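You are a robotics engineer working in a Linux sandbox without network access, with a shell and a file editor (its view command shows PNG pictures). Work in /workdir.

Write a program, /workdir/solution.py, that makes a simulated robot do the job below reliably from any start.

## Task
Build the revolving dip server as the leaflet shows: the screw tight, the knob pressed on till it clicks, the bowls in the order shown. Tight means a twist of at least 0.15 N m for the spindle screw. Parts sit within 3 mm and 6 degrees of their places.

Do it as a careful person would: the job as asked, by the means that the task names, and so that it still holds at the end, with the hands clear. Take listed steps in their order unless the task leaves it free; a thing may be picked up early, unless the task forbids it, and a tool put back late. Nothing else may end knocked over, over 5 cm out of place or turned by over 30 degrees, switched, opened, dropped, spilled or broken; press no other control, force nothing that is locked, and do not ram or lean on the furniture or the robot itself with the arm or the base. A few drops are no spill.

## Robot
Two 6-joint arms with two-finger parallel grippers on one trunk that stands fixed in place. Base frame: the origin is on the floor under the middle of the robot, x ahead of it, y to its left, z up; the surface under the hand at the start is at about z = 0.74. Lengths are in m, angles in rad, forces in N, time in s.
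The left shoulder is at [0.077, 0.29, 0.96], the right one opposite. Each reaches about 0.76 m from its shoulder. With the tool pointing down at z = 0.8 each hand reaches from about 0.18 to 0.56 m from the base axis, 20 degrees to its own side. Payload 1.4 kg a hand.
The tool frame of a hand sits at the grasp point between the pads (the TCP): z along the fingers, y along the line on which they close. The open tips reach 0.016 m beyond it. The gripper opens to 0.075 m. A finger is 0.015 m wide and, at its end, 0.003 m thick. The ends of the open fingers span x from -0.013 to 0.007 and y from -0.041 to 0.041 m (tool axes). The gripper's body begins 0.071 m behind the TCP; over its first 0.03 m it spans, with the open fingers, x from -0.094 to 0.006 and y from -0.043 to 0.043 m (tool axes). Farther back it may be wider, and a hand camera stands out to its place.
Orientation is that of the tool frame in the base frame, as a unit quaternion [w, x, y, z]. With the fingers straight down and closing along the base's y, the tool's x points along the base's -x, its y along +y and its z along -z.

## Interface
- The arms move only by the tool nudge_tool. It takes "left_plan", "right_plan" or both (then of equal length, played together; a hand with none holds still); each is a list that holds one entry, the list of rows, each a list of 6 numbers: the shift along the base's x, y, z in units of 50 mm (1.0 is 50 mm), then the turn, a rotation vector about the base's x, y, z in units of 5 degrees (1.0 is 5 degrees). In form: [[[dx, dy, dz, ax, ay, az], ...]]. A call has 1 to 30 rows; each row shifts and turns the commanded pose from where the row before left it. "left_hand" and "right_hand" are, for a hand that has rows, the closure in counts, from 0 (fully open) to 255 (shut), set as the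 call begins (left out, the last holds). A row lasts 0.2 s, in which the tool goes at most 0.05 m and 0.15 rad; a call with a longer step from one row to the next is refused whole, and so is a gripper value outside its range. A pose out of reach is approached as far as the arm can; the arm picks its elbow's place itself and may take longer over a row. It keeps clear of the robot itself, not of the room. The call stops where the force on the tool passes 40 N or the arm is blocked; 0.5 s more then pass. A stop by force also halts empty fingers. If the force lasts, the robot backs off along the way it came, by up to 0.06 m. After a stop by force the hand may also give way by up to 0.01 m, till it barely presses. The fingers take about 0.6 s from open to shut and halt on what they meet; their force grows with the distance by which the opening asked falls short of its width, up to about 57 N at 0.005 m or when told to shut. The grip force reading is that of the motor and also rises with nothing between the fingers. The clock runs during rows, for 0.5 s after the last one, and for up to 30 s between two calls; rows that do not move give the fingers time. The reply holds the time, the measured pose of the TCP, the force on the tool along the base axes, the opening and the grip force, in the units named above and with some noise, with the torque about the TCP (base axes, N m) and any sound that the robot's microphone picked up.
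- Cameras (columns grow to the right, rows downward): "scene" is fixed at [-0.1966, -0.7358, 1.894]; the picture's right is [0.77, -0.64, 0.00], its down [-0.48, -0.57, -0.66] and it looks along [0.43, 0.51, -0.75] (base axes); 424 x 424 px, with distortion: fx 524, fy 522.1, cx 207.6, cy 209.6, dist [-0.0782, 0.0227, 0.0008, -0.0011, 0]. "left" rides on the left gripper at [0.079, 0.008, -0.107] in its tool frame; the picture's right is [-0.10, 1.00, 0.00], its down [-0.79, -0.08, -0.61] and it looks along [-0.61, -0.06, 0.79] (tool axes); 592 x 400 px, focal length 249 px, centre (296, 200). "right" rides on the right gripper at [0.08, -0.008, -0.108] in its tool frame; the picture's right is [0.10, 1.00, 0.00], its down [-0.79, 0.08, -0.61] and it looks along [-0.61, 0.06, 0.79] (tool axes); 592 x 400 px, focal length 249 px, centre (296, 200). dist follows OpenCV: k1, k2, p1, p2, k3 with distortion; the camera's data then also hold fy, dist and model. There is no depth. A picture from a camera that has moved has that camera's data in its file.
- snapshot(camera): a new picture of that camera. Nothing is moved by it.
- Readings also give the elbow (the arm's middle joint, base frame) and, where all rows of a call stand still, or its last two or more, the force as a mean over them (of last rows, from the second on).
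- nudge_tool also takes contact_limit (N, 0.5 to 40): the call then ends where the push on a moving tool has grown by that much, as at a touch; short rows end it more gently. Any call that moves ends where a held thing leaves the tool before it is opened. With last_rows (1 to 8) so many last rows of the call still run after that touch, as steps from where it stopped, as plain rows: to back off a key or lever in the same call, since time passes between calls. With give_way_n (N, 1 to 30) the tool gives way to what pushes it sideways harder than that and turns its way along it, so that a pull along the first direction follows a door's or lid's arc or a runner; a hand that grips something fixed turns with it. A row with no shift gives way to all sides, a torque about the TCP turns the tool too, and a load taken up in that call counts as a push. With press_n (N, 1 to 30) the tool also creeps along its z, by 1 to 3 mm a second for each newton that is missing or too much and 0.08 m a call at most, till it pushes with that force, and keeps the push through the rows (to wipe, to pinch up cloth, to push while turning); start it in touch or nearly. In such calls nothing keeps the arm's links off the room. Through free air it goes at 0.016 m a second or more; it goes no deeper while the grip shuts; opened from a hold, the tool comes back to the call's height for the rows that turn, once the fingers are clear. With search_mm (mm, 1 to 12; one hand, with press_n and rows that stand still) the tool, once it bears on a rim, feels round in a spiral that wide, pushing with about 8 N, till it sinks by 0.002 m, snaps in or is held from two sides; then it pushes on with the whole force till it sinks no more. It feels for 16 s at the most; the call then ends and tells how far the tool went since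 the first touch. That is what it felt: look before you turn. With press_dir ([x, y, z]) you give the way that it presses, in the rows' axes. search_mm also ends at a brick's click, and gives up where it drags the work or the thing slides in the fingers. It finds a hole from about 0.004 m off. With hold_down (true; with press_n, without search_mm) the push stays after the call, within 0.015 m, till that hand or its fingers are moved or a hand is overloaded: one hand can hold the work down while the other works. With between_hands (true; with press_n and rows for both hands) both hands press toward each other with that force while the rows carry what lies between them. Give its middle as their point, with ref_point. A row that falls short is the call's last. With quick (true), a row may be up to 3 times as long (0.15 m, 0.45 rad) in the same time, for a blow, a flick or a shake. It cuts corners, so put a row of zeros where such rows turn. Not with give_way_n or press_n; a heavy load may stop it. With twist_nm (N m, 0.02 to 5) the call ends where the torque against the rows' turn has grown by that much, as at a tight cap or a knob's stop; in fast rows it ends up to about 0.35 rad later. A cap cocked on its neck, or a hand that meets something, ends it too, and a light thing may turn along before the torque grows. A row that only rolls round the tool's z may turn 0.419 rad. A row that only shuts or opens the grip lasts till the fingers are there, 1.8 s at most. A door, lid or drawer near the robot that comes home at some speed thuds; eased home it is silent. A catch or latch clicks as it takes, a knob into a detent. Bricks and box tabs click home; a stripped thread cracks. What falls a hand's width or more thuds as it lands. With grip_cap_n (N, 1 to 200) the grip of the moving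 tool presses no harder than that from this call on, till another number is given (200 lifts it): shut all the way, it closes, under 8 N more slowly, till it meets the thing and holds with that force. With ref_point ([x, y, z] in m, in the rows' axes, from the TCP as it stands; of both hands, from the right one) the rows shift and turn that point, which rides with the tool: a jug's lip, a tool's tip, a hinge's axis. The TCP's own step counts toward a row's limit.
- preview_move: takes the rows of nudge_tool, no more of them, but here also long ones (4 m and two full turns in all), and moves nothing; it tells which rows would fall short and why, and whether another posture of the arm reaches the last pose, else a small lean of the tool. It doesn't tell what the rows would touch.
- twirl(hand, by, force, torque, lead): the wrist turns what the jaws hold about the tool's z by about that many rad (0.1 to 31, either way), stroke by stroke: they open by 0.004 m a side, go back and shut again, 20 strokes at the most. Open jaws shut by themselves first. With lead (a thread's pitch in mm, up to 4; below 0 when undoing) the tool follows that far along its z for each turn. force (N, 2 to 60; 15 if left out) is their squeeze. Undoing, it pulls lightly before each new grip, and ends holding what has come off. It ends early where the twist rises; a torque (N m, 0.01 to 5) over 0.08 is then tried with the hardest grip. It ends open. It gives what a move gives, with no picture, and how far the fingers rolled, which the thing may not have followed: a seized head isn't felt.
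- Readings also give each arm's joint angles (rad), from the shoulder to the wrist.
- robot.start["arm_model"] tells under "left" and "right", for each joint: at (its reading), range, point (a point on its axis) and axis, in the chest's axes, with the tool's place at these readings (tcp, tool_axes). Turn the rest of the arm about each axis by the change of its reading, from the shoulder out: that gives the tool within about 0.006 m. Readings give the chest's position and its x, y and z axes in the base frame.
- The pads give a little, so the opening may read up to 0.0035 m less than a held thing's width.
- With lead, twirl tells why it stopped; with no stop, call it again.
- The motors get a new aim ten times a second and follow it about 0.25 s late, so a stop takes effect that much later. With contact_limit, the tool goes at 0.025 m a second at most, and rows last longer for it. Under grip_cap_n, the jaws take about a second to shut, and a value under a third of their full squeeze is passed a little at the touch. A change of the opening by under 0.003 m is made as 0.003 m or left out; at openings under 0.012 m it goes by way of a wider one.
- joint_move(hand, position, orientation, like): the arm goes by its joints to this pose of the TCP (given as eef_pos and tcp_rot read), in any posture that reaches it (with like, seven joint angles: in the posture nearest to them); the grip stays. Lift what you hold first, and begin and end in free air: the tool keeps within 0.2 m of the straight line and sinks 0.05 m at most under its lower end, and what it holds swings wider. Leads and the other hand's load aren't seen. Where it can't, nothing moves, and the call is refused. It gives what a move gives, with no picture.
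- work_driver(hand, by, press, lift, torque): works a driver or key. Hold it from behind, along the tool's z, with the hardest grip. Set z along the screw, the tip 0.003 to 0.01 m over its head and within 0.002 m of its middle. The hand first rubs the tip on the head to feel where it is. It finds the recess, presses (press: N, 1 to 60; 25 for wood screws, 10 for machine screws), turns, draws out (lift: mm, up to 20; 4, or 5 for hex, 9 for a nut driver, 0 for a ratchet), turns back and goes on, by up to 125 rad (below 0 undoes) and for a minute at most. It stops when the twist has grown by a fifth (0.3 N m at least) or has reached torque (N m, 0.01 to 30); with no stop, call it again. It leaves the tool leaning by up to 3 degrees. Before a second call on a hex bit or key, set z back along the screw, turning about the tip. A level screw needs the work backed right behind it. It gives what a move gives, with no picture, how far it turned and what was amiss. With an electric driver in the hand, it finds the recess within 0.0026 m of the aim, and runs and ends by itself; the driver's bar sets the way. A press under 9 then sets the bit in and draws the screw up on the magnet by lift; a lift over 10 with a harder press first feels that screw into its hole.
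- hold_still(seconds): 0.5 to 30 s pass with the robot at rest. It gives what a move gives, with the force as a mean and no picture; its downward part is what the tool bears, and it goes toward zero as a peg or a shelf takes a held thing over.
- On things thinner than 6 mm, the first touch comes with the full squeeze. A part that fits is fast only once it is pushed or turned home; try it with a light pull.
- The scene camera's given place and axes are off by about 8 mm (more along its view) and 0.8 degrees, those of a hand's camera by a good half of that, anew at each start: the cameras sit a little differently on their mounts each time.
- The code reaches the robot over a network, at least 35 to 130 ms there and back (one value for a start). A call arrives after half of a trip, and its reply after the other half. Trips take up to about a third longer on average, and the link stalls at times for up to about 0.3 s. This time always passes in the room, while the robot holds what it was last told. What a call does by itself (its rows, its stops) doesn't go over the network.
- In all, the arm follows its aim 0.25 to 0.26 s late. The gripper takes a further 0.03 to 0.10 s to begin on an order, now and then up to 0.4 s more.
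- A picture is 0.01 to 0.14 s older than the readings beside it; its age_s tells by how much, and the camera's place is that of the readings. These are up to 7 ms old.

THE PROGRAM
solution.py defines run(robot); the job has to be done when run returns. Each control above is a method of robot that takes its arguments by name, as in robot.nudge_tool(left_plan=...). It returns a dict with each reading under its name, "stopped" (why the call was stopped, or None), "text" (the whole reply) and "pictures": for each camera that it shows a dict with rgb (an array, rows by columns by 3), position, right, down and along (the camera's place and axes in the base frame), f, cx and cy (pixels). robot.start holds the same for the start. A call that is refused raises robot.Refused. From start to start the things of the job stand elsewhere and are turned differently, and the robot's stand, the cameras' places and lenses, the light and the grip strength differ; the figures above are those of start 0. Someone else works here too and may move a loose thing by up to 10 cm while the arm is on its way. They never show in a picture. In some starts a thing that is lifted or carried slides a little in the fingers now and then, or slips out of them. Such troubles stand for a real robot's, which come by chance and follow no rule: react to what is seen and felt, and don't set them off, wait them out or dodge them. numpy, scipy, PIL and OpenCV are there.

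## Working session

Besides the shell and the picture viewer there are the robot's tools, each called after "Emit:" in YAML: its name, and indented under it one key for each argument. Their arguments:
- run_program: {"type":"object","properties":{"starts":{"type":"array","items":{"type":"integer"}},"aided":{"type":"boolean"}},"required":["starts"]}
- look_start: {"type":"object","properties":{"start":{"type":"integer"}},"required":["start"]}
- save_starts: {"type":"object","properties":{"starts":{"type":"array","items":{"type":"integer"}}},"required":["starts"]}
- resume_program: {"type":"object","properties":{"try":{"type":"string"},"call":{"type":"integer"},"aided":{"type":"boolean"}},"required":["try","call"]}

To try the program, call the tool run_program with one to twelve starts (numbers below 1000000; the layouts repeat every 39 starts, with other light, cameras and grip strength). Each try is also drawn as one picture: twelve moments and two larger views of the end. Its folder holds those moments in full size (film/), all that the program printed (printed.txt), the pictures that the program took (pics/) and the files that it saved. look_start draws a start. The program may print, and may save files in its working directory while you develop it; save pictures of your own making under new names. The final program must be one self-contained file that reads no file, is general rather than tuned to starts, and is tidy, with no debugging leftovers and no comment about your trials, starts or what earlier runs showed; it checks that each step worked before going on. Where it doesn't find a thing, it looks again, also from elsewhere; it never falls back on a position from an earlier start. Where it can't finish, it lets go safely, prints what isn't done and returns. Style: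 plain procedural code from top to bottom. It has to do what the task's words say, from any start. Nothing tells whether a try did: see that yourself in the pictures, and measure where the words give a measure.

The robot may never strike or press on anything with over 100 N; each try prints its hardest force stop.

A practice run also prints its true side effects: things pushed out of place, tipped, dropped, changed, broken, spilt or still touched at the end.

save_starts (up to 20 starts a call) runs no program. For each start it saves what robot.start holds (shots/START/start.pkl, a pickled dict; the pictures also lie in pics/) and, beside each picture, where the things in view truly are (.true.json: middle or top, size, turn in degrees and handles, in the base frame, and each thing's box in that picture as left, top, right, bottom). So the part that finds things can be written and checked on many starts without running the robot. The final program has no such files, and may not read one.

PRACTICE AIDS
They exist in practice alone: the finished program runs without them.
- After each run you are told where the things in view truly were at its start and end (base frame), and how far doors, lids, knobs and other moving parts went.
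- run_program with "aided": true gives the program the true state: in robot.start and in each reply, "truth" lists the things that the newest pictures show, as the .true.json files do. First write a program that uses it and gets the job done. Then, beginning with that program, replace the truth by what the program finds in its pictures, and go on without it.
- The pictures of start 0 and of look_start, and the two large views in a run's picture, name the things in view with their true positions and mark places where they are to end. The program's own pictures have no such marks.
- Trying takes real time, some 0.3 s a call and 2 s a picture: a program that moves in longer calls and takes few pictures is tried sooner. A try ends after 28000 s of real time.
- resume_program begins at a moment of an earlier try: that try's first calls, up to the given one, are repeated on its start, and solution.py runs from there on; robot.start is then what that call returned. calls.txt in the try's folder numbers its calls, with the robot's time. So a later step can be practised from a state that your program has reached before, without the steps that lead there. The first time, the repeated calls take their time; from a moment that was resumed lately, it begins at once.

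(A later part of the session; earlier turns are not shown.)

```bash
cd /workdir && cat src/g_act.py
```

```text
# ---------------------------------------------------------------- taking a part and putting it in

# where a part is tried next, in mm along and across the camera's view, if it has not gone in
RETRIES = [(0, 0), (0, 0), (1.5, 0), (-1.5, 0), (0, 1.5), (0, -1.5), (3, 0), (-3, 0)]


def find_server(hand):
    """Looks for the server from above, over a wide span; False if it isn't seen."""
    for distance, veer in ((0.28, 0), (0.36, 40), (0.36, -40), (0.24, 0)):
        view = overlook(hand, W.base + 0.03 * UP, distance, veer * DEG)
        found = view and fit_server(view)
        if view and (found and found.score > 0.7 or fit_server(view, 0.12, 180) or found):
            return True
    return False


def forget(part):
    W.loose = [other for other in W.loose if other is not part]


def refind(view, part):
    """A closer fit of a loose part, or None if it isn't there."""
    if part.kind == "top":
        found = fit_top(view, (part.p, part.R), 0.012)
        return found and Bag(kind="top", **vars(found))
    found = max(guesses(view, part.kind, middle_of(part), 0.012, True),
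                key=lambda f: f.merit + 0.003 * f.count + 0.1 * alike(f, part, 0.02))
    note('   refind %.2f %d' % (found.merit, found.count), ((middle_of(found) - middle_of(part)) * 1e3).round(1), np.degrees(lean_of(found.R)).round())  #D
    if found.merit < 0.52 or found.count < 13:
        return None
    return flipped(found) if part.kind != "screw" and lies(found) and found.R[:, 2] @ part.R[:, 2] < 0 else found


def find_ball(part):
    """Looks closely at one end of a lying glide, if a hand can, and turns its axis so that it points to the ball."""
    weigh_obstacles(part)
    point, axis = middle_of(part) + 0.035 * UP, lean_of(part.R)[1]
    ways = sorted((stance_cost(hand, point, 0.022, axis + a * DEG, tilt) + 12 * np.sin(a * DEG) ** 2, hand, axis + a * DEG, tilt)
                  for hand in SIDE for a in (-30, 0, 30, 150, 180, 210) for tilt in (25 * DEG, 35 * DEG))
    for cost, hand, yaw, tilt in ways[:3]:
        R = attitude(yaw, tilt)
        if cost > 40:
            return
        open_jaws(hand, 0.03)
        view = travel(hand, point - R @ pad(R), R) and approach(hand, point - R @ pad(R), R, 0.01) and look(hand)
        found = view and refind(view, part)
        if not (found and lies(found)):
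            continue
        facing = unit(view.eye[0] - middle_of(found)) @ found.R[:, 2]
        found = flipped(found) if facing < 0 else found
        face = found.p + np.vstack([circle(r, 0.0166, 24) for r in (0.002, 0.004, 0.006, 0.007)]) @ found.R.T
        contrast = sample(hues(view)[2], project(view, face)).std()
        note('   ball %.2f %.3f' % (facing, contrast))  #D
        if abs(facing) > 0.55 and not 0.08 < contrast < 0.12:
            found = found if contrast > 0.1 else flipped(found)
            part.p, part.R, part.ball_seen = found.p, found.R, True
            return


def fit_held(view, sunk=False):
    """Corrects from a picture how the part sits in the fingers; it is more likely to slide down than sideways."""
    held, part = W.arm[view.hand].held, in_hand(view.hand, view.grip)
    shape, view = sunk_shape(held.kind) if sunk else KINDS[held.kind].shape, clear_view(view, part)
    start = at_height(view.grip[0] + view.grip[1] @ held.pinch - held.along * part.R[:, 2], part.p[2])
    doubt = [0.0011, 0.0011, 0.0025] + [0.06 if held.kind in ("bush", "screw", "top") else 0.02] * 3
    shifts = lattice(0.003, 0.001, np.arange(-0.012, 0.0081, 0.001))
    slid = shifts[(edge_match(view, shape, (start, part.R), shifts) - 2 * np.linalg.norm(shifts * [2, 2, 1], axis=1)).argmax()]
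    same, other = (fit(view, shape, (start + shift, part.R), doubt, (3, 2, 2, 1.5)) for shift in (0, slid))
    found = other if other.score > same.score + 0.12 else same
    note('   held %.2f %d' % (found.score, found.count), ((found.p - part.p) * 1e3).round(1), turn_vector(found.R @ part.R.T).round(3), (found.spread[:3] * 1e3).round(1))  #D
    if found.score > 0.45 and found.count >= 15:
        held.p, held.R = view.grip[1].T @ (found.p - view.grip[0]), view.grip[1].T @ found.R


def feel_depth(hand, excess):
    """The camera can't well tell how far off the held part is; the height at which it has touched down does."""
    held = W.arm[hand].held
    ray = unit(held.pinch - CAMERA)
    slope = (tool_pose(hand)[1] @ ray)[2]
    if abs(excess) < 0.006:
        shift = -ray * excess * slope / (slope ** 2 + 0.23)
        held.p, held.pinch = held.p + shift, held.pinch + shift


def open_jaws(hand, width):
    W.arm[hand].held = None
    send(hand, still(2), width + PLAY)


def shut_jaws(hand, width, force, spare=0.0):
    """Closes the fingers; True if they stop on something of this width, or wider by no more than spare."""
    for _ in range(2):
        if send(hand, still(3), 0, grip_cap_n=force):
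            break
    return -0.005 < opening(hand) - width < 0.003 + spare


def descend(hand, p, R, clearance):
    """Brings the tool exactly over a pose, then straight down to it; False if it didn't get there."""
    if approach(hand, p + clearance * UP, R, 0.0012):
        lower(hand, tool_pose(hand)[0][2] - p[2])
    return norm(tool_pose(hand)[0] - p) < 0.006


def take(move):
    """Grips the part of a move; False if it wasn't as expected, and what is known of it has been corrected."""
    hand, grasp, part, R = move.hand, move.grasp, Bag(**vars(move.grasp.part)), move.take
    spec, point, gap = KINDS[part.kind], grasp_point(part, grasp), grasp.width + grasp.spare
    clearance = relief_of(part).max() - point[2] + 0.01
    hover = point - R @ pad(R) + (clearance + 0.012) * UP
    open_jaws(hand, gap)
    if not (travel(hand, hover + 0.02 * UP, R) and approach(hand, hover, R, 0.01)):
        W.barred.append((hand, point, R))
        return False
    found = refind(look(hand), part)
    truth('refind', part.kind, found)  #D
    if found is None:
        W.barred.append((hand, point, R))
        W.empty.append(middle_of(part))
        W.stale = True
        return False
    move.loose.p, move.loose.R = found.p, found.R
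    swing = wrap(lean_of(found.R)[1] - lean_of(part.R)[1]) if lies(part) else 0.0
    if lies(found) != lies(part) or abs(swing) > 12 * DEG or apart(grasp_point(found, grasp), point) > 0.012:
        move.loose.ball_seen &= alike(found, part, 0.02)
        return False
    point, R = grasp_point(found, grasp), rz(swing) @ R
    taken = descend(hand, point - R @ pad(R), R, clearance) and shut_jaws(hand, grasp.width, spec.force, grasp.spare)
    st(hand, 'shut')  #D
    if not taken:
        note('NOT TAKEN', ((tool_pose(hand)[0] + tool_pose(hand)[1] @ pad(R) - point) * 1e3).round(1), opening(hand))  #D
        W.barred.append((hand, point, R))
        open_jaws(hand, gap)
        rise(hand, 0.03)
        return False
    p, R = tool_pose(hand)
    pinch, axes = R.T @ (point - p) * [1, 0, 1], R.T @ found.R
    note('   grasp', ((R.T @ (point - p) - pad(R)) * 1e3).round(1))  #D
    for _ in range(2):
        axes = turn(np.cross(axes[:, 2], unit(axes[:, 2] * ([0, 1, 0] if grasp.ends else [1, 0, 1])))) @ axes
    forget(move.loose)
    W.bare |= (relief_of(move.loose) > 0) & (part.kind not in ("washer", "screw"))
    W.arm[hand].held = Bag(kind=part.kind, loose=move.loose, p=pinch - grasp.along * axes[:, 2], R=axes, pinch=pinch,
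                           along=grasp.along, width=gap, gripped=opening(hand),
                           hull=spec.hull - 0.012 * UP * (part.kind == "top"),
                           origin=(Bag(kind=part.kind, p=found.p, R=found.R), attitude(*angles_of(R))))
    return True


def let_go(hand):
    """Opens the fingers, and lifts them clear of the part."""
    spec = KINDS[W.arm[hand].held.kind]
    open_jaws(hand, W.arm[hand].held.width)
    rise(hand, spec.height - spec.grip[0] + 0.018)


def put_down(hand, goal, R):
    """Sets the held part on a free spot, where it counts as loose again."""
    held, ground = W.arm[hand].held, float(cell(W.ground, middle_of(goal)))
    body = (held.p + KINDS[held.kind].hull @ held.R.T) @ R.T
    p = at_height(goal.p - R @ held.p, ground - body[:, 2].min() - 0.001)
    if not (travel(hand, p + 0.04 * UP, R) and descend(hand, p, R, 0.012)):
        lower(hand, tool_pose(hand)[0][2] - p[2])
    part = in_hand(hand, tool_pose(hand))
    let_go(hand)
    held.loose.p, held.loose.R = at_height(part.p, goal.p[2]), goal.R
    W.loose.append(held.loose)


def set_aside(hand):
    """Stands the held part on the free spot that is easiest to reach, or else puts it back where it came from."""
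    held, tilt = W.arm[hand].held, angles_of(upright(hand, 0))[1]
    weigh_obstacles()
    ways = [(stance_cost(hand, spot + held.along * UP, held.width, yaw, tilt), yaw, tuple(spot))
            for spot in free_spots(Bag(kind=held.kind, R=np.eye(3))) for yaw in YAWS if held.kind != "top"]
    cost, yaw, spot = min(ways, default=(np.inf, 0, None))
    if cost < 25:
        put_down(hand, Bag(kind=held.kind, p=np.array(spot), R=np.eye(3)), attitude(yaw, tilt))
    else:
        put_down(hand, *held.origin)


def upright(hand, yaw):
    """The attitude at a yaw in which the held part stands upright."""
    axis = W.arm[hand].held.R[:, 2]
    return attitude(yaw, np.clip(np.arctan2(-axis[0], -axis[2]), TILTS[0] - TILT_STEP, TILTS[-1] + TILT_STEP))


def sight_seat(hand, seat, sunk=False):
    """Looks from where the hand is; the seat's place, or None if the server isn't seen."""
    view, held = look(hand), W.arm[hand].held
    if held:
        fit_held(view, sunk)
    server = None if held and held.kind == "top" else fit_server(view) or fit_server(view, 0.02, 15)
    return server and Bag(p=server.p + server.R @ seat.offset)


def come_to_seat(hand, seat, R):
    """Takes the hand close over a seat; the seat's place as seen from there, or None."""
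    spec = KINDS[seat.kind]
    for _ in range(3):
        p = place_of(seat) + (spec.entry + spec.grip[0] + 0.025) * UP - R @ pad(R)
        seen = travel(hand, p + 0.015 * UP, R) and approach(hand, p, R, 0.005) and sight_seat(hand, seat)
        if seen or not find_server(hand):
            return seen
    return None


def insert(hand, seat, yaw, goal):
    """Lowers the held part into its seat, trying round about if it is held up; False if it never went in."""
    spec, held = KINDS[seat.kind], W.arm[hand].held
    for along, across in RETRIES:
        offset = rz(yaw) @ [along / 1000, across / 1000, spec.entry + 0.006]
        for _ in range(4):
            R = upright(hand, yaw)
            approach(hand, goal + offset - R @ held.p, R, 0.001)
            seen = sight_seat(hand, seat)
            goal, part = seen.p if seen else goal, in_hand(hand, tool_pose(hand))
            truth('hover', seat.kind, part, goal)  #D
            if apart(part.p, goal + offset) < 0.0013 and part.R[2, 2] > np.cos(3 * DEG):
                break
        if apart(part.p, goal + offset) > 0.005:
            return False
        lower(hand, part.p[2] - goal[2] + 0.003)
        st(hand, 'lowered')  #D
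        seen = sight_seat(hand, seat, True)
        goal = seen.p if seen else goal
        truth('lowered', seat.kind, in_hand(hand, tool_pose(hand)), goal)  #D
        part = in_hand(hand, tool_pose(hand))
        height = part.p[2] - goal[2]
        if seat.kind in ("bush", "top") and 0.006 < height < spec.entry - 0.009 and apart(part.p, goal) < 0.005:
            lower(hand, height)  # it binds while it is held, and slides the rest of the way once it is let go
            return True
        home = height < np.clip(0.62 * spec.entry, 0.0045, 0.007)
        feel_depth(hand, height - (0.0005 if home else spec.entry))
        if home and apart(in_hand(hand, tool_pose(hand)).p, goal) < (0.0022 if seat.kind == "washer" else 0.005):
            return True
        rise(hand, spec.entry + 0.008 - height)
    return False


def sits(view, seat):
    """Whether a picture shows a part home in its seat."""
    if seat.kind == "top":
        server = fit_server(view, 0.012, 36)
        return bool(server) and abs(server.p[2] - TABLE) < 0.006 and server.R[2, 2] > np.cos(3 * DEG)
    part = Bag(kind=seat.kind, p=place_of(seat), R=np.eye(3))
    server = fit_server(behind(view, [part])) or fit_server(behind(view, [part]), 0.02, 15)
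    if not server:
        return False
    p, view = server.p + server.R @ seat.offset, clear_view(view, part)
    found = fit(view, sunk_shape(seat.kind), (p, server.R), [0.001, 0.001, 0.002, 0.03, 0.03, 0.03], (3, 2, 1.5))
    white = colour_match(view, seat.kind, (found.p, found.R), np.zeros((1, 3)))[0]
    note('   sits %.2f %d %.2f' % (found.score, found.count, white), ((found.p - p) * 1e3).round(1), turn_vector(found.R @ server.R.T).round(3))  #D
    return (found.score > 0.45 and apart(found.p, p) < 0.003 and abs(found.p[2] - p[2]) < 0.004
            and (white > 0.25 or KINDS[seat.kind].colour != "white"))


def check_seats(hand, seats):
    """Looks at the server from above, if need be from several sides, and notes which of some seats have their parts."""
    doubtful = seats
    W.fitted += [seat for seat in seats if seat not in W.fitted]
    for distance, veer in ((0.24, 0), (0.2, 60), (0.2, -60)):
        view = overlook(hand, W.base + 0.03 * UP, distance, veer * DEG)
        doubtful = [seat for seat in doubtful if not (view and sits(view, seat))]
        if not doubtful:
            return
        if veer == 0 and not (view and fit_server(view)):
            find_server(hand)
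    note('EMPTY', [(seat.kind, np.round(seat.offset, 3)) for seat in doubtful])  #D
    W.fitted = [seat for seat in W.fitted if seat not in doubtful]
    W.stale = True
```

```bash
cd /workdir && cat src/h_job.py
```

```text
# ---------------------------------------------------------------- the job

def look_about(hand):
    """Nine pictures of the hand's half of the table; each new search takes them from elsewhere."""
    shift, swing = [(0, 0), (0.04, 0.4), (-0.03, -0.4)][W.searches % 3]
    views = []
    for x, y, yaw in ((0.18, 0.15, 0), (0.02, 0.15, 0), (-0.14, 0.15, 0), (-0.16, 0.05, -80), (-0.2, 0.28, -80),
                      (-0.21, 0.34, 80), (-0.15, 0.38, 0), (0.02, 0.38, 0), (0.18, 0.38, 0)):
        target = W.middle + [x + shift, (y + shift) * SIDE[hand], 0]
        veer = np.clip((yaw * DEG * SIDE[hand] or swing) - bearing(hand, target), -1.5, 1.5)
        views.append(overlook(hand, target, 0.36, veer))
    return [view for view in views if view]


def list_parts(views, sought=None):
    """Renews the maps and the list of loose parts."""
    map_table(views)
    W.loose, W.stale = take_stock(views, 0.012, sought), False
    name_woods([part for part in W.loose if part.kind == "bowl"])
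    for part in W.loose:
        part.seen = None
    known = sum(relief_of(part) for part in W.loose if part.kind != "washer") + near(W.base, 0.115)
    W.clutter = grown(grown(~W.bare & ~grown(known > 0, 0.008), -0.004), 0.004)
    note('stock', [(p.kind, p.p.round(3), 'lies' * int(lies(p))) for p in W.loose])  #D


def calibrate_and_survey():
    """Calibrates both arms on the base and looks over the table; the pictures, or None if the base was moved meanwhile."""
    first, views = find_base(), []
    W.middle = W.base
    for hand in sorted(SIDE, key=lambda hand: hand != first):
        if not calibrate_arm(hand, [(0.25, 0, 0), (0.22, 60, 0), (0.22, -60, 0), (0.24, 0, 30), (0.2, -30, 10)]):
            return None
        own = look_about(hand)
        learn_tint(hand, own)
        views += own
    earlier, p, _ = W.sightings[0]
    eye = place_camera(earlier, W.arm[first].model)
    for tilt in (15 * DEG, 30 * DEG):
        view = overlook(first, W.base + 0.02 * UP, 0.25, 0, tilt)
        found = view and fit_base(view, W.base, 0.016)
        note('same base', found and ((found.p - eye[0] - eye[1] @ p) * 1e3).round(1))  #D
        if found and norm(found.p - eye[0] - eye[1] @ p) < 0.006:
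            return views
    return None


def get_to_know(robot):
    """Learns where the hands truly are, and finds all parts."""
    begin(robot)
    for _ in range(4):
        views = calibrate_and_survey()
        if views:
            break
    else:
        raise Unfinished("the arms could not be calibrated on the base")
    for view in views:
        develop(view)
    map_table(views)
    note_landmarks(take_stock(views, 0.016))
    update_models()
    W.sightings, W.landmarks = [], []
    for view in views:
        develop(view)
    list_parts(views)


def search(kind):
    """Looks over the whole table anew."""
    note('SEARCH', kind)  #D
    hands = sorted(SIDE, key=lambda hand: W.arm[hand].parked)
    find_server(hands[0])
    list_parts([view for hand in hands for view in look_about(hand)], kind)
    W.searches += 1


def out_of_reach(p):
    return np.hypot(max(0, apart(p, shoulder("left")) - 0.44), max(0, apart(p, shoulder("right")) - 0.5))


def draw_base_near():
    """Slides the base by its spindle over bare table to where both arms reach it better, if there is such a place."""
    room = elbow_room((W.bare & (W.ground < TABLE + 0.001)) | near(W.base, 0.112))
    apart_from_tall = elbow_room((relief() < 0.772) | near(W.base, 0.105))
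    goals = [W.base + shift for shift in lattice(0.18, 0.005) if cell(apart_from_tall, W.base + shift) > 0.125
             and cell(room, np.linspace(W.base, W.base + shift, 20)).min() > 0.105]
    goal = min(goals + [W.base], key=lambda p: out_of_reach(p) + 0.1 * apart(p, W.base))
    note('drag', W.base, goal, out_of_reach(W.base), out_of_reach(goal))  #D
    if out_of_reach(W.base) - out_of_reach(goal) < 0.04:
        return
    weigh_obstacles()
    point = 0.05 * UP
    cost, hand, yaw, tilt = min((sum(stance_cost(hand, p + point, 0.022, yaw, tilt) for p in (W.base, goal)), hand, yaw, tilt)
                                for hand in SIDE for yaw in YAWS for tilt in TILTS[7:])
    R = attitude(yaw, tilt)
    point -= R @ pad(R)
    if cost == np.inf:
        return
    open_jaws(hand, 0.022)
    travel(hand, W.base + point + 0.05 * UP, R)
    approach(hand, W.base + point + 0.035 * UP, R, 0.01)
    if fit_server(look(hand), 0.02):
        if descend(hand, W.base + point, R, 0.025) and shut_jaws(hand, 0.0136, 40):
            beyond = goal + 0.02 * unit(goal - W.base)
            follow(hand, [(p + point, R) for p in np.linspace(W.base, beyond, 8)[1:]], 0.01)
            follow(hand, [tool_pose(hand)], 0.01)
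            W.bare |= near(W.base, 0.112)
            W.base = at_height(tool_pose(hand)[0] - point, TABLE)
            note('dragged', W.base, goal)  #D
        open_jaws(hand, 0.022)
        rise(hand, 0.04)
    find_server(hand)


def choose_move(seat):
    """The next move toward filling a seat, or None. Glides that lie come last."""
    parts = [part for part in W.loose if part.kind == seat.kind and part.wood == seat.wood]
    if seat.kind == "glide":
        parts = [part for part in parts if not lies(part)] or parts
        for part in parts:
            if lies(part) and not part.ball_seen:
                find_ball(part)
    move = best_move(parts, seat) if parts else None
    if parts and (move is None or move.cost > 38):
        move = clearing_move(move.loose if move else parts[0], seat, move.cost if move else np.inf) or move
    if move is None:
        note('NO WAY', seat.kind, [part.p for part in parts])  #D
        W.empty += [middle_of(part) for part in parts]
        W.stale = True
    return move


def bring(move, seat):
    """Takes a part to a free spot, or into its seat. The top hides the server, so the empty hand looks at that first."""
    note('move', move.loose.kind, move.hand, '%.1f' % move.cost, move.loose.p.round(3), np.degrees([*angles_of(move.take), *angles_of(move.put), move.grasp.skew]).round(), move.goal and move.goal.p.round(3))  #D
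    hand, yaw, is_top = move.hand, angles_of(move.put)[0], move.loose.kind == "top"
    seen = is_top and come_to_seat(hand, seat, move.put)
    if is_top and not seen:
        W.barred.append((hand, place_of(seat), move.put))
        return
    if not take(move):
        return
    W.heard, lag = [], W.arm[hand].lag
    rise(hand, 0.035 if is_top else 0.018)
    if is_top:
        approach(hand, *tool_pose(hand), 0.005)
    fit_held(look(hand))
    truth('lifted', move.loose.kind, in_hand(hand, tool_pose(hand)))  #D
    R = upright(hand, yaw)
    if move.goal:
        put_down(hand, move.goal, move.put)
    else:
        if is_top:
            seen = travel(hand, seen.p + (KINDS["top"].entry + 0.025) * UP - R @ W.arm[hand].held.p, R) and seen
        else:
            seen = come_to_seat(hand, seat, R)
        if seen and insert(hand, seat, yaw, seen.p):
            leave_in_seat(hand, seat, lag)
        else:
            note('NOT IN', seat.kind)  #D
            W.barred.append((hand, place_of(seat), move.put))
            set_aside(hand)
    if is_top:
        W.arm[hand].lag = lag


def leave_in_seat(hand, seat, lag):
    """Lets go of a part in its seat, after pressing it home if it is the knob, and makes sure that it sits."""
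    if seat.kind == "knob":
        press(hand, range(8, 37, 4))
    part = in_hand(hand, tool_pose(hand))
    if seat.kind == "top":
        W.arm[hand].lag, W.base_yaw = lag, np.arctan2(part.R[1, 0], part.R[0, 0])
        follow(hand, [tool_pose(hand)], 0.005)
    let_go(hand)
    W.fitted.append(seat)
    home = sits(look(hand), seat)
    truth('released', seat.kind, part)  #D
    if not home:
        check_seats(hand, [seat])


def install(seat):
    """Fits a part in a seat, and starts over where it slips, isn't found or doesn't sit."""
    if is_fitted(seat.kind, seat.offset): return  #D
    checkpoint(seat.kind)  #D
    last_search = W.searches + 5
    for _ in range(14):
        if seat in W.fitted or W.stale and W.searches == last_search:
            break
        if W.stale:
            search(seat.kind)
        move = choose_move(seat)
        try:
            if move:
                bring(move, seat)
        except Slipped:
            place = in_hand(move.hand, tool_pose(move.hand)).p
            note('SLIPPED', seat.kind, place)  #D
            W.arm[move.hand].lag, W.stale = LAG, True
            let_go(move.hand)
            if apart(place, place_of(seat)) < 0.02:
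                check_seats(move.hand, [seat])
    if seat not in W.fitted:
        raise Unfinished(f"the {seat.wood + ' ' if seat.wood else ''}{seat.kind} could not be fitted")


def install_all(seats):
    """Fits some parts in their order, then makes sure that they all still sit."""
    if is_fitted('top') and seats[0].kind == 'glide': return  #D
    for _ in range(3):
        for seat in seats:
            install(seat)
        check_seats(min(SIDE, key=lambda hand: W.arm[hand].parked), seats)
        if all(seat in W.fitted for seat in seats):
            return
    raise Unfinished(f"the {seats[0].kind}s did not stay in their places")


PITCH, THREAD = 0.00125, 0.0067  # how far the screw goes down in a turn, and in all


def screw_pose(hand, height, veer, tilt):
    R = attitude(bearing(hand, W.base) + veer, tilt)
    return at_height(W.base, height) - R @ pad(R), R


def tighten(seat):
    """Turns the screw down with the fingers, stroke by stroke, till it holds against their twist twice running."""
    if getattr(W, 'tight', False): return  #D
    checkpoint('tighten')  #D
    hand, spec = min(SIDE, key=lambda hand: apart(shoulder(hand), W.base)), KINDS["screw"]
    for sweep, tilt in ((s * DEG, t * DEG) for s in (90, 75, 60, 45, 30) for t in (14, 20, 26, 32)):
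        if min(slack(hand, *screw_pose(hand, 0.84, veer, tilt)) for veer in np.linspace(-sweep, sweep, 7)) > 0.04:
            break
    turns, stops, misses = 0.0, 0, 0
    open_jaws(hand, spec.width)
    while turns < 10 and misses < 5:
        seat.offset = 0, 0, spec.seat - min(PITCH * turns, THREAD)
        height = TABLE + seat.offset[2] + spec.grip[0] - 0.0015
        travel(hand, *screw_pose(hand, height + 0.03, sweep, tilt))
        approach(hand, *screw_pose(hand, height + 0.016, sweep, tilt), 0.01)
        view = look(hand)
        server = fit_server(view) or fit_server(view, 0.02, 36)
        if server is None:
            misses += 1
            find_server(hand)
            continue
        height += server.p[2] - TABLE
        firm = turns > 4.2
        if descend(hand, *screw_pose(hand, height, sweep, tilt), 0.0105) and shut_jaws(hand, spec.width, 200 if firm else 28):
            start = wrap(angles_of(tool_pose(hand)[1])[0] - bearing(hand, W.base))
            follow(hand, [screw_pose(hand, height, veer, tilt) for veer in np.arange(sweep, -sweep - 0.01, -7 * DEG)[1:]],
                   **({"twist_nm": 0.27 if turns < 7 else 0.19} if firm else {}))
            stroke = start - wrap(angles_of(tool_pose(hand)[1])[0] - bearing(hand, W.base))
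            stops = stops + 1 if "torque" in (W.reply["stopped"] or "") else 0
            turns += max(stroke / (2 * np.pi), 0.05)
            note('stroke', '%.0f %.2f' % (stroke / DEG, turns), W.reply[hand + '_wrist_torque'], opening(hand), W.reply[hand + '_finger_force'], [(t['yaw'], t['foot_top_z']) for t in true('screw') + true('base')])  #D
        else:
            note('MISSED HEAD', opening(hand), tool_pose(hand)[0] - screw_pose(hand, height, sweep, tilt)[0])  #D
            misses += 1
        open_jaws(hand, spec.width)
        rise(hand, 0.025)
        if stops > 1 and (stroke < 30 * DEG or stops > 3):
            seat.offset = 0, 0, spec.seat - THREAD
            if sits(look(hand), seat):
                W.tight = True  #D
                return
    raise Unfinished("the screw did not come tight")


def click_knob(seat):
    """Takes hold of the knob again and presses it till it has clicked."""
    for _ in range(3):
        if clicked():
            return
        W.fitted.remove(seat)
        move = best_move([loose_part("knob", place_of(seat), np.eye(3))], seat)
        if move and take(move):
            press(move.hand, range(12, 45, 4))
            let_go(move.hand)
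        W.fitted.append(seat)
    if not clicked():
        raise Unfinished("the knob did not click")


def build():
    install_all([seat_for("glide", pocket) for pocket in POCKETS] + [seat_for("bush")])
    screw, knob = seat_for("screw"), seat_for("knob")
    for seat in (seat_for("top"), seat_for("washer"), screw):
        install(seat)
    screw = [s for s in W.fitted if s.kind == 'screw'][0]  #D
    tighten(screw)
    install(knob)
    click_knob(knob)
    install_all([seat_for("bowl", recess, wood) for recess, wood in zip(RECESSES, WOODS)])


def withdraw():
    """Puts down whatever is still held and takes both hands clear."""
    for hand, arm in W.arm.items():
        try:
            if arm.held:
                set_aside(hand)
            if not arm.parked:
                park(hand)
        except Unfinished as trouble:
            open_jaws(hand, 0.06)
            print("Not done:", trouble)


def run(robot):
    try:
        get_to_know(robot)
        draw_base_near()
        build()
        print("The dip server is built.")
    except Unfinished as trouble:
        print("Not done:", trouble)
    withdraw()
```

```bash
cd /workdir && cat src/e_find.py
```

```text
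# ---------------------------------------------------------------- finding the parts

def turned(bodies, rings=(), polarity=0):
    """A shape from measures in mm; its rings are centred: (radius, height, polarity, behind)."""
    return Bag(bodies=[[(r / 1000, z / 1000) for r, z in body] for body in bodies], polarity=polarity,
               rings=[(0, 0, r / 1000, z / 1000, sign, behind) for r, z, sign, behind in rings])


RECESSES = [0.080 * heading(-k * 0.4 * np.pi) for k in range(5)]
TOP_FACE = 0.012
TOP = turned([], [(115, 1000 * TOP_FACE, 0, False), (23.9, 16.9, 0, False), (12, 31, 1, False)])
TOP.rings += [(p[0], p[1], 0.0216, TOP_FACE - 0.0003, 0, False) for p in RECESSES]

# tiers: radius and height of the cylinders that hold a part.
# rests: the ways it can lie, as the lean of its axis in degrees and the height of its foot's middle.
# width, grip, force: the jaws' gap on it, where on its axis they take it (upright, lying), and how hard.
# seat, entry: height of its foot over the base's when it is fitted, and how far it goes in.
# topple: the slant in degrees from which it falls back on its foot.
KINDS = {
    "glide": Bag(count=6, colour="white", tiers=[(0.0109, 0.021)], rests=[(0, 0), (90, 0.0109)],
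                 width=0.0218, grip=(0.0145, 0.0083), force=25, seat=0.0135, entry=0.0075, topple=30,
                 shape=turned([[(10.9, 0), (10.9, 16.6)]], [(5.4, 17.05, 1, False)])),
    "bush": Bag(count=1, colour="brass", tiers=[(0.0108, 0.046)], rests=[(0, 0), (90, 0.0108)],
                width=0.0216, grip=(0.0335, 0.036), force=30, seat=0.021, entry=0.043, topple=10,
                shape=turned([[(10.8, 0), (10.8, 45.8)]], [(7.05, 45.8, 1, False), (7.05, 0, 1, False)])),
    "top": Bag(count=1, tiers=[(0.115, TOP_FACE), (0.024, 0.018), (0.018, 0.0325)],
               width=0.036, grip=(0.027,), force=200, seat=0.035, entry=0.0325, topple=0, shape=TOP),
    "washer": Bag(count=1, colour="white", tiers=[(0.0148, 0.009)], rests=[(0, 0.006), (0, 0)],
                  width=0.0292, grip=(0.009,), force=25, seat=0.065, entry=0.0025, topple=0,
                  shape=turned([[(14.4, 8.9), (14.4, 9)]], [(4.1, 9, 1, False)])),
    "screw": Bag(count=1, colour="steel", tiers=[(0.0064, 0.026)], rests=[(0, 0), (79, 0.0029)],
                 width=0.0124, grip=(0.025, 0.022), force=25, seat=0.063, entry=0.011, topple=-1,
                 shape=turned([[(6.2, 18.2), (6.2, 26)], [(1.5, 0), (3.45, 1.5), (3.45, 18.2)]], polarity=1)),
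    "knob": Bag(count=1, colour="brown", tiers=[(0.024, 0.0425)], rests=[(0, 0)],
                width=0.0476, grip=(0.0235,), force=200, seat=0.054, entry=0.028, topple=0,
                shape=turned([[(23.8, 0), (23.8, 31), (20.5, 36), (14, 40), (4, 42.5)]], polarity=1)),
    "bowl": Bag(count=5, colour="wood", tiers=[(0.027, 0.030)], rests=[(0, 0)],
                width=0.053, grip=(0.0215,), force=20, seat=0.0415, entry=0.006, topple=0,
                shape=turned([[(19.8, 0), (23.8, 8), (26.7, 19), (27, 30)]], [(23.9, 30, 1, False)])),
}
for spec in KINDS.values():
    spec.radius, spec.height = spec.tiers[0][0], spec.tiers[-1][1]
    spec.hull = np.vstack([circle(r, z, 24) for r, height in spec.tiers for z in (0, height)])
LOOSE_GLIDE = turned([[(10.9, 0), (10.9, 16.6)]], [(5.4, 17.05, 0, False), (10.7, 16.6, 0, False), (10.7, 0, 0, False)])
STANDING_SCREW = turned([[(6.2, 18.2), (6.2, 26)]], [(3.2, 26, 0, False)])

# the bowls' woods in the leaflet's order, clockwise from above, with their pinkness, warmth and brightness
WOODS = {"padauk": (0.243, 0.315, -1.12), "oak": (-0.003, 0.3, -0.5), "purpleheart": (0.245, 0.1, -1.07),
         "cherry": (0.097, 0.305, -0.68), "walnut": (0.1, 0.193, -0.95)}


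def hues(view):
    """Pinkness, warmth and brightness of each pixel, as logarithms."""
    red, green, blue = np.moveaxis(np.log(cv2.GaussianBlur(view.rgb.astype(np.float32), (0, 0), 0.9) + 4), 2, 0)
    return (red + blue) / 2 - green, (red - blue) / 2, green


def learn_tint(hand, views):
    """Takes the boards' colour in this hand's camera as the measure for all other colours."""
    found = []
    for view in views:
        pink, warm, light = hues(view)
        board = (pink < -0.03) & (pink > -0.16) & (abs(warm - 0.02) < 0.1) & (light > 4.5) & (view.hidden == 0)
        found.append(np.c_[pink[board], warm[board]])
    W.arm[hand].tint = np.median(np.vstack(found), 0)


def tones(view):
    """The hues of each pixel as they compare with the boards'; also which pixels look like board, table and glare."""
    pink, warm, light = hues(view)
    pink, warm = pink - W.arm[view.hand].tint[0], warm - W.arm[view.hand].tint[1]
    board = (abs(warm) < 0.1) & (abs(pink + 0.02) < 0.048)
    table = (abs(warm - 0.2) < 0.1) & (abs(pink - 0.002) < 0.047)
    red, green, blue = np.moveaxis(cv2.blur(view.rgb, (3, 3)).astype(int), 2, 0)
    glare = np.maximum(red, green) > 228
    table |= glare & (red > green + 2) & (blue < red - 30) & (blue > 130)
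    ground = ((board | table) & (view.hidden == 0) & (light > 4.0)).astype(np.float32)
    light = light - (cv2.blur(light * ground, (71, 71)) + 0.05) / (cv2.blur(ground, (71, 71)) + 0.01)
    return pink, warm, light, board, table, glare


def coloured(view, name, uv):
    """How far some pixels have a material's colour, from 0 to 1."""
    if not hasattr(view, "masks"):
        pink, warm, light, board, table, glare = tones(view)
        slope = cv2.morphologyEx(view.soft, cv2.MORPH_GRADIENT, np.ones((3, 3), np.uint8)).max(2)
        masks = dict(edge=slope > 0.04, board=board & (light > -0.8) & ~glare, table=table & (light > -0.8),
                     glare=glare, bare=(board | table) & (light > -0.8), blue=warm < -0.22,
                     brass=(pink < -0.11) & (warm > 0.25),
                     white=(abs(warm) < 0.11) & (pink > 0.028) & (light > -0.65) & ~table,
                     steel=(abs(warm) < 0.11) & ((light < -0.45) | (pink > 0.03)),
                     brown=(abs(pink - 0.115) < 0.07) & (abs(warm - 0.19) < 0.11),
                     wood=((pink > 0.05) & (warm > 0.07) | (warm > 0.29) | (light < -1.2)) & (pink > -0.14) & ~table)
        view.masks = {key: mask * np.uint8(255) for key, mask in masks.items()}
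    return sample(view.masks[name], uv) / np.float32(255)


def layer(view, name, z):
    """A colour mask laid out on the table's grid at a height, and where the camera sees that grid."""
    grid = np.stack(np.broadcast_arrays(GRID_X[:, None], GRID_Y[None, :], z), -1)
    uv = project(view, grid)
    seen = visible(view, uv) & (np.linalg.norm(grid - view.eye[0], axis=2) < 1.9 * (view.eye[0][2] - z))
    return coloured(view, name, uv) * seen, seen


def resting(kind, middle, ground, rest, yaw):
    """Pose of a part that rests on the ground with its middle over a point."""
    R = rz(yaw) @ ry(rest[0] * DEG)
    return at_height(middle - R[:, 2] * KINDS[kind].height / 2, ground + rest[1]), R


def loose_part(kind, p, R, **more):
    return Bag(kind=kind, p=p, R=R, wood=None, ball_seen=False, **more)


def middle_of(part):
    return part.p + part.R[:, 2] * KINDS[part.kind].height / 2


def lies(part):
    return part.R[2, 2] < 0.7


def alike(part, other, gap):
    """Whether two fits show a part at one place and resting in one way."""
    agreement = part.R[:, 2] @ other.R[:, 2]
    return (apart(middle_of(part), middle_of(other)) < gap and abs(part.p[2] - other.p[2]) < 0.004
            and (agreement if part.kind == "screw" else abs(agreement)) > 0.85)


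def sunk_shape(kind):
    """The shape of a part without what its seat hides."""
    spec = KINDS[kind]
    return Bag(**vars(spec.shape), sunk=spec.entry + 0.0005 if kind in ("glide", "screw", "bowl") else -1)


def loose_shape(kind, pose):
    if kind == "screw" and pose[1][2, 2] > 0.7:
        return STANDING_SCREW
    return LOOSE_GLIDE if kind == "glide" else KINDS[kind].shape


def colour_match(view, kind, pose, shifts):
    """For each shift of a part, how well its colour fills its outline and ends there."""
    points, normal, _ = outline(view, Bag(**{**vars(loose_shape(kind, pose)), "rings": []}), pose)
    if len(points) < 10:
        return np.zeros(len(shifts))
    colour, uv = KINDS[kind].colour, project(view, points + shifts[:, None])
    step = normal * (0.5 + 0.002 * view.f / ((pose[0] - view.eye[0]) @ view.eye[1][:, 2]))
    inside = uv - step * max(1, KINDS[kind].radius / 0.01)
    return ((coloured(view, colour, inside) - coloured(view, colour, uv + step)) * visible(view, uv)).mean(1)


def settle(view, kind, poses, span, close=False):
    """The best fit of a part near any of some poses. Its merit, by colour and by edges, tells how sure that is.

    Close to the hand its shadow spoils the colours, and a large part shows an error in height.
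    """
    shape, tinted = loose_shape(kind, poses[0]), 0.2 if close else 0.5
    heights = (-0.002, 0, 0.002) if close and KINDS[kind].radius > 0.02 else (0,)
    shifts = lattice(span, 0.001 if close else max(0.001, span / 5), heights)
    match = np.array([tinted * colour_match(view, kind, pose, shifts) + 2 * (1 - tinted) * edge_match(view, shape, pose, shifts)
                      for pose in poses]) - 8 * abs(shifts[:, 2])
    i, j = np.unravel_index(match.argmax(), match.shape)
    found = fit(view, shape, (poses[i][0] + shifts[j], poses[i][1]), [0.003, 0.003, 0.001, 0.01, 0.01, 0.15],
                (4, 3, 2, 2, 1.5) if close else (3, 2, 1.5))
    found.kind, found.view = kind, view
    found.merit = (1 - tinted) * found.score + tinted * colour_match(view, kind, (found.p, found.R), np.zeros((1, 3)))[0]
    return found


def peaks(values, least, gap):
    """Places on the table's grid where values are highest within a gap."""
    places, values = [], values.copy()
    while values.max() > least and len(places) < 14:
        i, j = np.unravel_index(values.argmax(), values.shape)
        places.append(np.array([GRID_X[i], GRID_Y[j], 0.0]))
        cv2.circle(values, (int(j), int(i)), int(gap / CELL), 0, -1)
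    return places


def guesses(view, kind, spot, span, close=False):
    """Fits of a part near a point, one for each way that it may rest there."""
    spec, found, heights = KINDS[kind], [], support()
    for rest in spec.rests:
        ground = float(cell(heights, spot + circle(0 if rest[0] else 0.7 * spec.radius, 0, 8)).max())
        middle = on_plane(view, project(view, spot), ground + rest[1] + np.cos(rest[0] * DEG) * spec.height / 2)
        for yaws in np.arange(0, 180 if kind == "bush" else 360, 20).reshape(-1, 3) if rest[0] else [[0]]:
            found.append(settle(view, kind, [resting(kind, middle, ground, rest, a * DEG) for a in yaws], span, close))
    return found


def detect(view, kind, region):
    """All likely parts of a kind that a picture shows within a region of the table's grid."""
    spec, found = KINDS[kind], []
    level = np.maximum(support(), MAT) + (0.005 if kind == "screw" else spec.height / 2)
    mask, radius = layer(view, spec.colour, level)[0], spec.radius / CELL
    blobs = average(mask, disc(radius)) - 0.7 * average(mask, disc(2.2 * radius + 2, 1.6 * radius + 1))
    for spot in peaks(blobs * region, 0.3, 1.7 * spec.radius + 0.004):
        fits = guesses(view, kind, at_height(spot, cell(level, spot)), 0.004 + spec.height / 5)
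        found += [f for f in fits if f.merit > max(0.5, max(g.merit for g in fits) - 0.1) and f.count >= 12]
    return found


def share(views, name, z):
    """In what share of the pictures each cell of the table's grid has a colour."""
    masks, seen = zip(*[layer(view, name, z) for view in views])
    return sum(masks) / np.maximum(sum(seen), 1)


def map_table(views):
    """Maps the two boards, the bare patches and the blue key."""
    area = (abs(GRID_X[:, None] - W.middle[0]) < 0.32) & (abs(GRID_Y - W.middle[1]) < 0.62)
    board = share(views, "board", MAT) / (1.05 - share(views, "glare", MAT))
    W.ground = np.full(board.shape, TABLE, np.float32)
    for side in (-1, 1):
        cells = grown(grown((board > 0.6) & area & (side * (GRID_Y - W.middle[1]) > 0), -0.0075), 0.0075)
        count, labels, stats, _ = cv2.connectedComponentsWithStats(cells.astype(np.uint8))
        if count > 1:
            largest = labels == 1 + stats[1:, 4].argmax()
            touching = np.unique(labels[cells & grown(grown(largest, 0.06), 0.06)])
            corners = cv2.boxPoints(cv2.minAreaRect(cv2.findNonZero(np.isin(labels, touching).astype(np.uint8))))
            cv2.fillConvexPoly(W.ground, np.round(corners).astype(np.int32), MAT)
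    W.bare = np.where(W.ground > TABLE + 0.001, board > 0.4, share(views, "bare", TABLE) > 0.45) & area
    W.key = grown(grown((share(views, "blue", 0.837) > 0.5) & area, -0.004), 0.008)
    W.region = grown(grown(grown(W.bare, -0.005), 0.045), -0.03) | (W.ground > TABLE + 0.001)


def in_sight(view, part):
    middle = middle_of(part)
    return (visible(view, project(view, middle + circle(KINDS[part.kind].radius, 0, 6))).all()
            and norm(middle - view.eye[0]) < 1.9 * (view.eye[0][2] - middle[2]))


def gather(kind, views, region, gap):
    """Likely parts of a kind; each has the merit that all pictures of its place give it, less the worst."""
    tried, parts = [], []
    for f in sorted((f for view in views for f in detect(view, kind, region)), key=lambda f: -f.merit * min(f.count, 30)):
        if not cell(region, middle_of(f)) or any(alike(f, g, gap) for g in tried):
            continue
        tried.append(f)
        seen = [f] + [settle(view, kind, [(f.p, f.R)], 0.6 * gap) for view in views if view is not f.view and in_sight(view, f)]
        merits = sorted([g.merit for g in seen] + [0.5] * (len(seen) == 1), reverse=True)
        seen = [g for g in seen if g.merit > 0.5]
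        best = max(seen, key=lambda g: g.merit ** 3 * g.count)
        scatter = np.median([apart(middle_of(g), middle_of(best)) for g in seen])
        merit = np.mean(merits[:max(2, len(merits) - 1)]) - 12 * scatter
        parts.append(loose_part(kind, best.p, best.R, seen=seen, merit=merit))
    return parts


def take_stock(views, gap, sought=None):
    """The loose parts; where two claim the same place, the surer one has it. The sought kind may lie on the server."""
    wanted = {kind: spec.count - sum(seat.kind == kind for seat in W.fitted) for kind, spec in KINDS.items()}
    server = near(W.base, 0.115 if is_fitted("top") else 0.1)
    face = server.copy()
    for part in fitted_parts():
        if part.kind != "top" and not (part.kind == "glide" and is_fitted("top")):
            face &= ~near(part.p, KINDS[part.kind].radius + 0.004)
    table = W.region & (near(shoulder("left"), 0.7) | near(shoulder("right"), 0.7))
    found = [part for kind in KINDS if wanted[kind] and kind != "top"
             for part in gather(kind, views, np.where(server, face & (kind == sought), table), gap)]
    parts = []
    for part in sorted(found, key=lambda part: 0.12 * sum(apart(p, middle_of(part)) < 0.02 for p in W.empty) - part.merit):
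        room = all(apart(middle_of(part), middle_of(other))
                   > (0.8 if other.kind == part.kind else 1.05) * (KINDS[part.kind].radius + KINDS[other.kind].radius)
                   for other in parts)
        if room and part.merit > 0.5 and sum(other.kind == part.kind for other in parts) < wanted[part.kind]:
            parts.append(part)
        elif room: note('  spare', part.kind, '%.2f' % part.merit, part.p.round(3), lies(part))  #D
    return parts + (find_top(views) if wanted["top"] else [])


def name_woods(bowls):
    """Gives each loose bowl the wood, of those not yet fitted, that its colour suits."""
    names, looks = [name for name in WOODS if not any(seat.wood == name for seat in W.fitted)], []
    for bowl in bowls:
        pixels = []
        for found in bowl.seen:
            uv = project(found.view, found.p + np.vstack([circle(r, 0.03) for r in (0.008, 0.015, 0.022)]))
            values = sample(np.dstack(tones(found.view)[:3]).astype(np.float32), uv)[visible(found.view, uv)]
            pixels += [v for v in values if v[2] >= np.median(values[:, 2])]
        looks.append(np.median(pixels, 0))
    misfit = [[norm((tone - WOODS[name]) / [0.012, 0.027, 0.11]) ** 2 for name in names] for tone in looks]
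    for i, j in zip(*linear_sum_assignment(np.reshape(misfit, (len(looks), len(names))))):
        bowls[i].wood = names[j]
        note('wood', names[j], looks[i], bowls[i].p)  #D


def note_landmarks(parts):
    """Upright parts that several pictures show tie those pictures together."""
    for part in parts:
        if part.kind in ("glide", "bowl") and not lies(part):
            seen, height = [f for f in part.seen if f.merit > 0.68 and f.count > 20], 0.8 * KINDS[part.kind].height
            rays = [(f.view, f.view.eye[1].T @ (f.p + height * UP - f.view.eye[0]), part.p[2] + height) for f in seen]
            W.landmarks += [rays] * (len(rays) > 1)


def fit_top(view, pose, span):
    """Full pose of the round top as this picture has it, or None."""
    (p, R), rim, shifts = pose, Bag(bodies=[], rings=TOP.rings[:3], polarity=0), lattice(span, 0.002)
    p = p + shifts[edge_match(view, rim, pose, shifts).argmax()]
    shifts, yaws = lattice(0.004, 0.002), np.arange(0, 72, 2) * DEG
    match = np.array([edge_match(view, TOP, (p, R @ rz(a)), shifts) for a in yaws])
    i, j = np.unravel_index(match.argmax(), match.shape)
    found = fit(view, TOP, (p + shifts[j], R @ rz(yaws[i])), [0.006] * 3 + [0.05] * 3, (6, 4, 3, 2, 2, 1.5))
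    return found if found.score > 0.45 and found.count > 70 else None


def find_top(views):
    """The top, as a list of one part or none: a pale disc on a board, or else a large round edge anywhere."""
    pale = share(views, "table", MAT + TOP_FACE)
    disc_match = (average(pale, disc(44)) - 0.6 * average(pale, disc(52, 48))) * grown(W.ground > TABLE + 0.001, 0.02)
    edges = share(views, "edge", MAT + TOP_FACE)
    ring_match = (average(edges, disc(48, 44)) - average(edges, disc(56, 52))) * W.region
    for spot in peaks(disc_match, 0.35, 0.05)[:2] + peaks(ring_match, 0.05, 0.03)[:6]:
        for height in (MAT, TABLE, MAT + 0.016):
            fits = [fit_top(view, (at_height(spot, height), np.eye(3)), 0.024) for view in views
                    if apart(view.eye[0], spot) < 0.3]
            best = max(filter(None, fits), key=lambda found: found.count * found.score, default=None)
            if best and best.score > 0.55:
                return [loose_part("top", best.p, best.R)]
    return []
```

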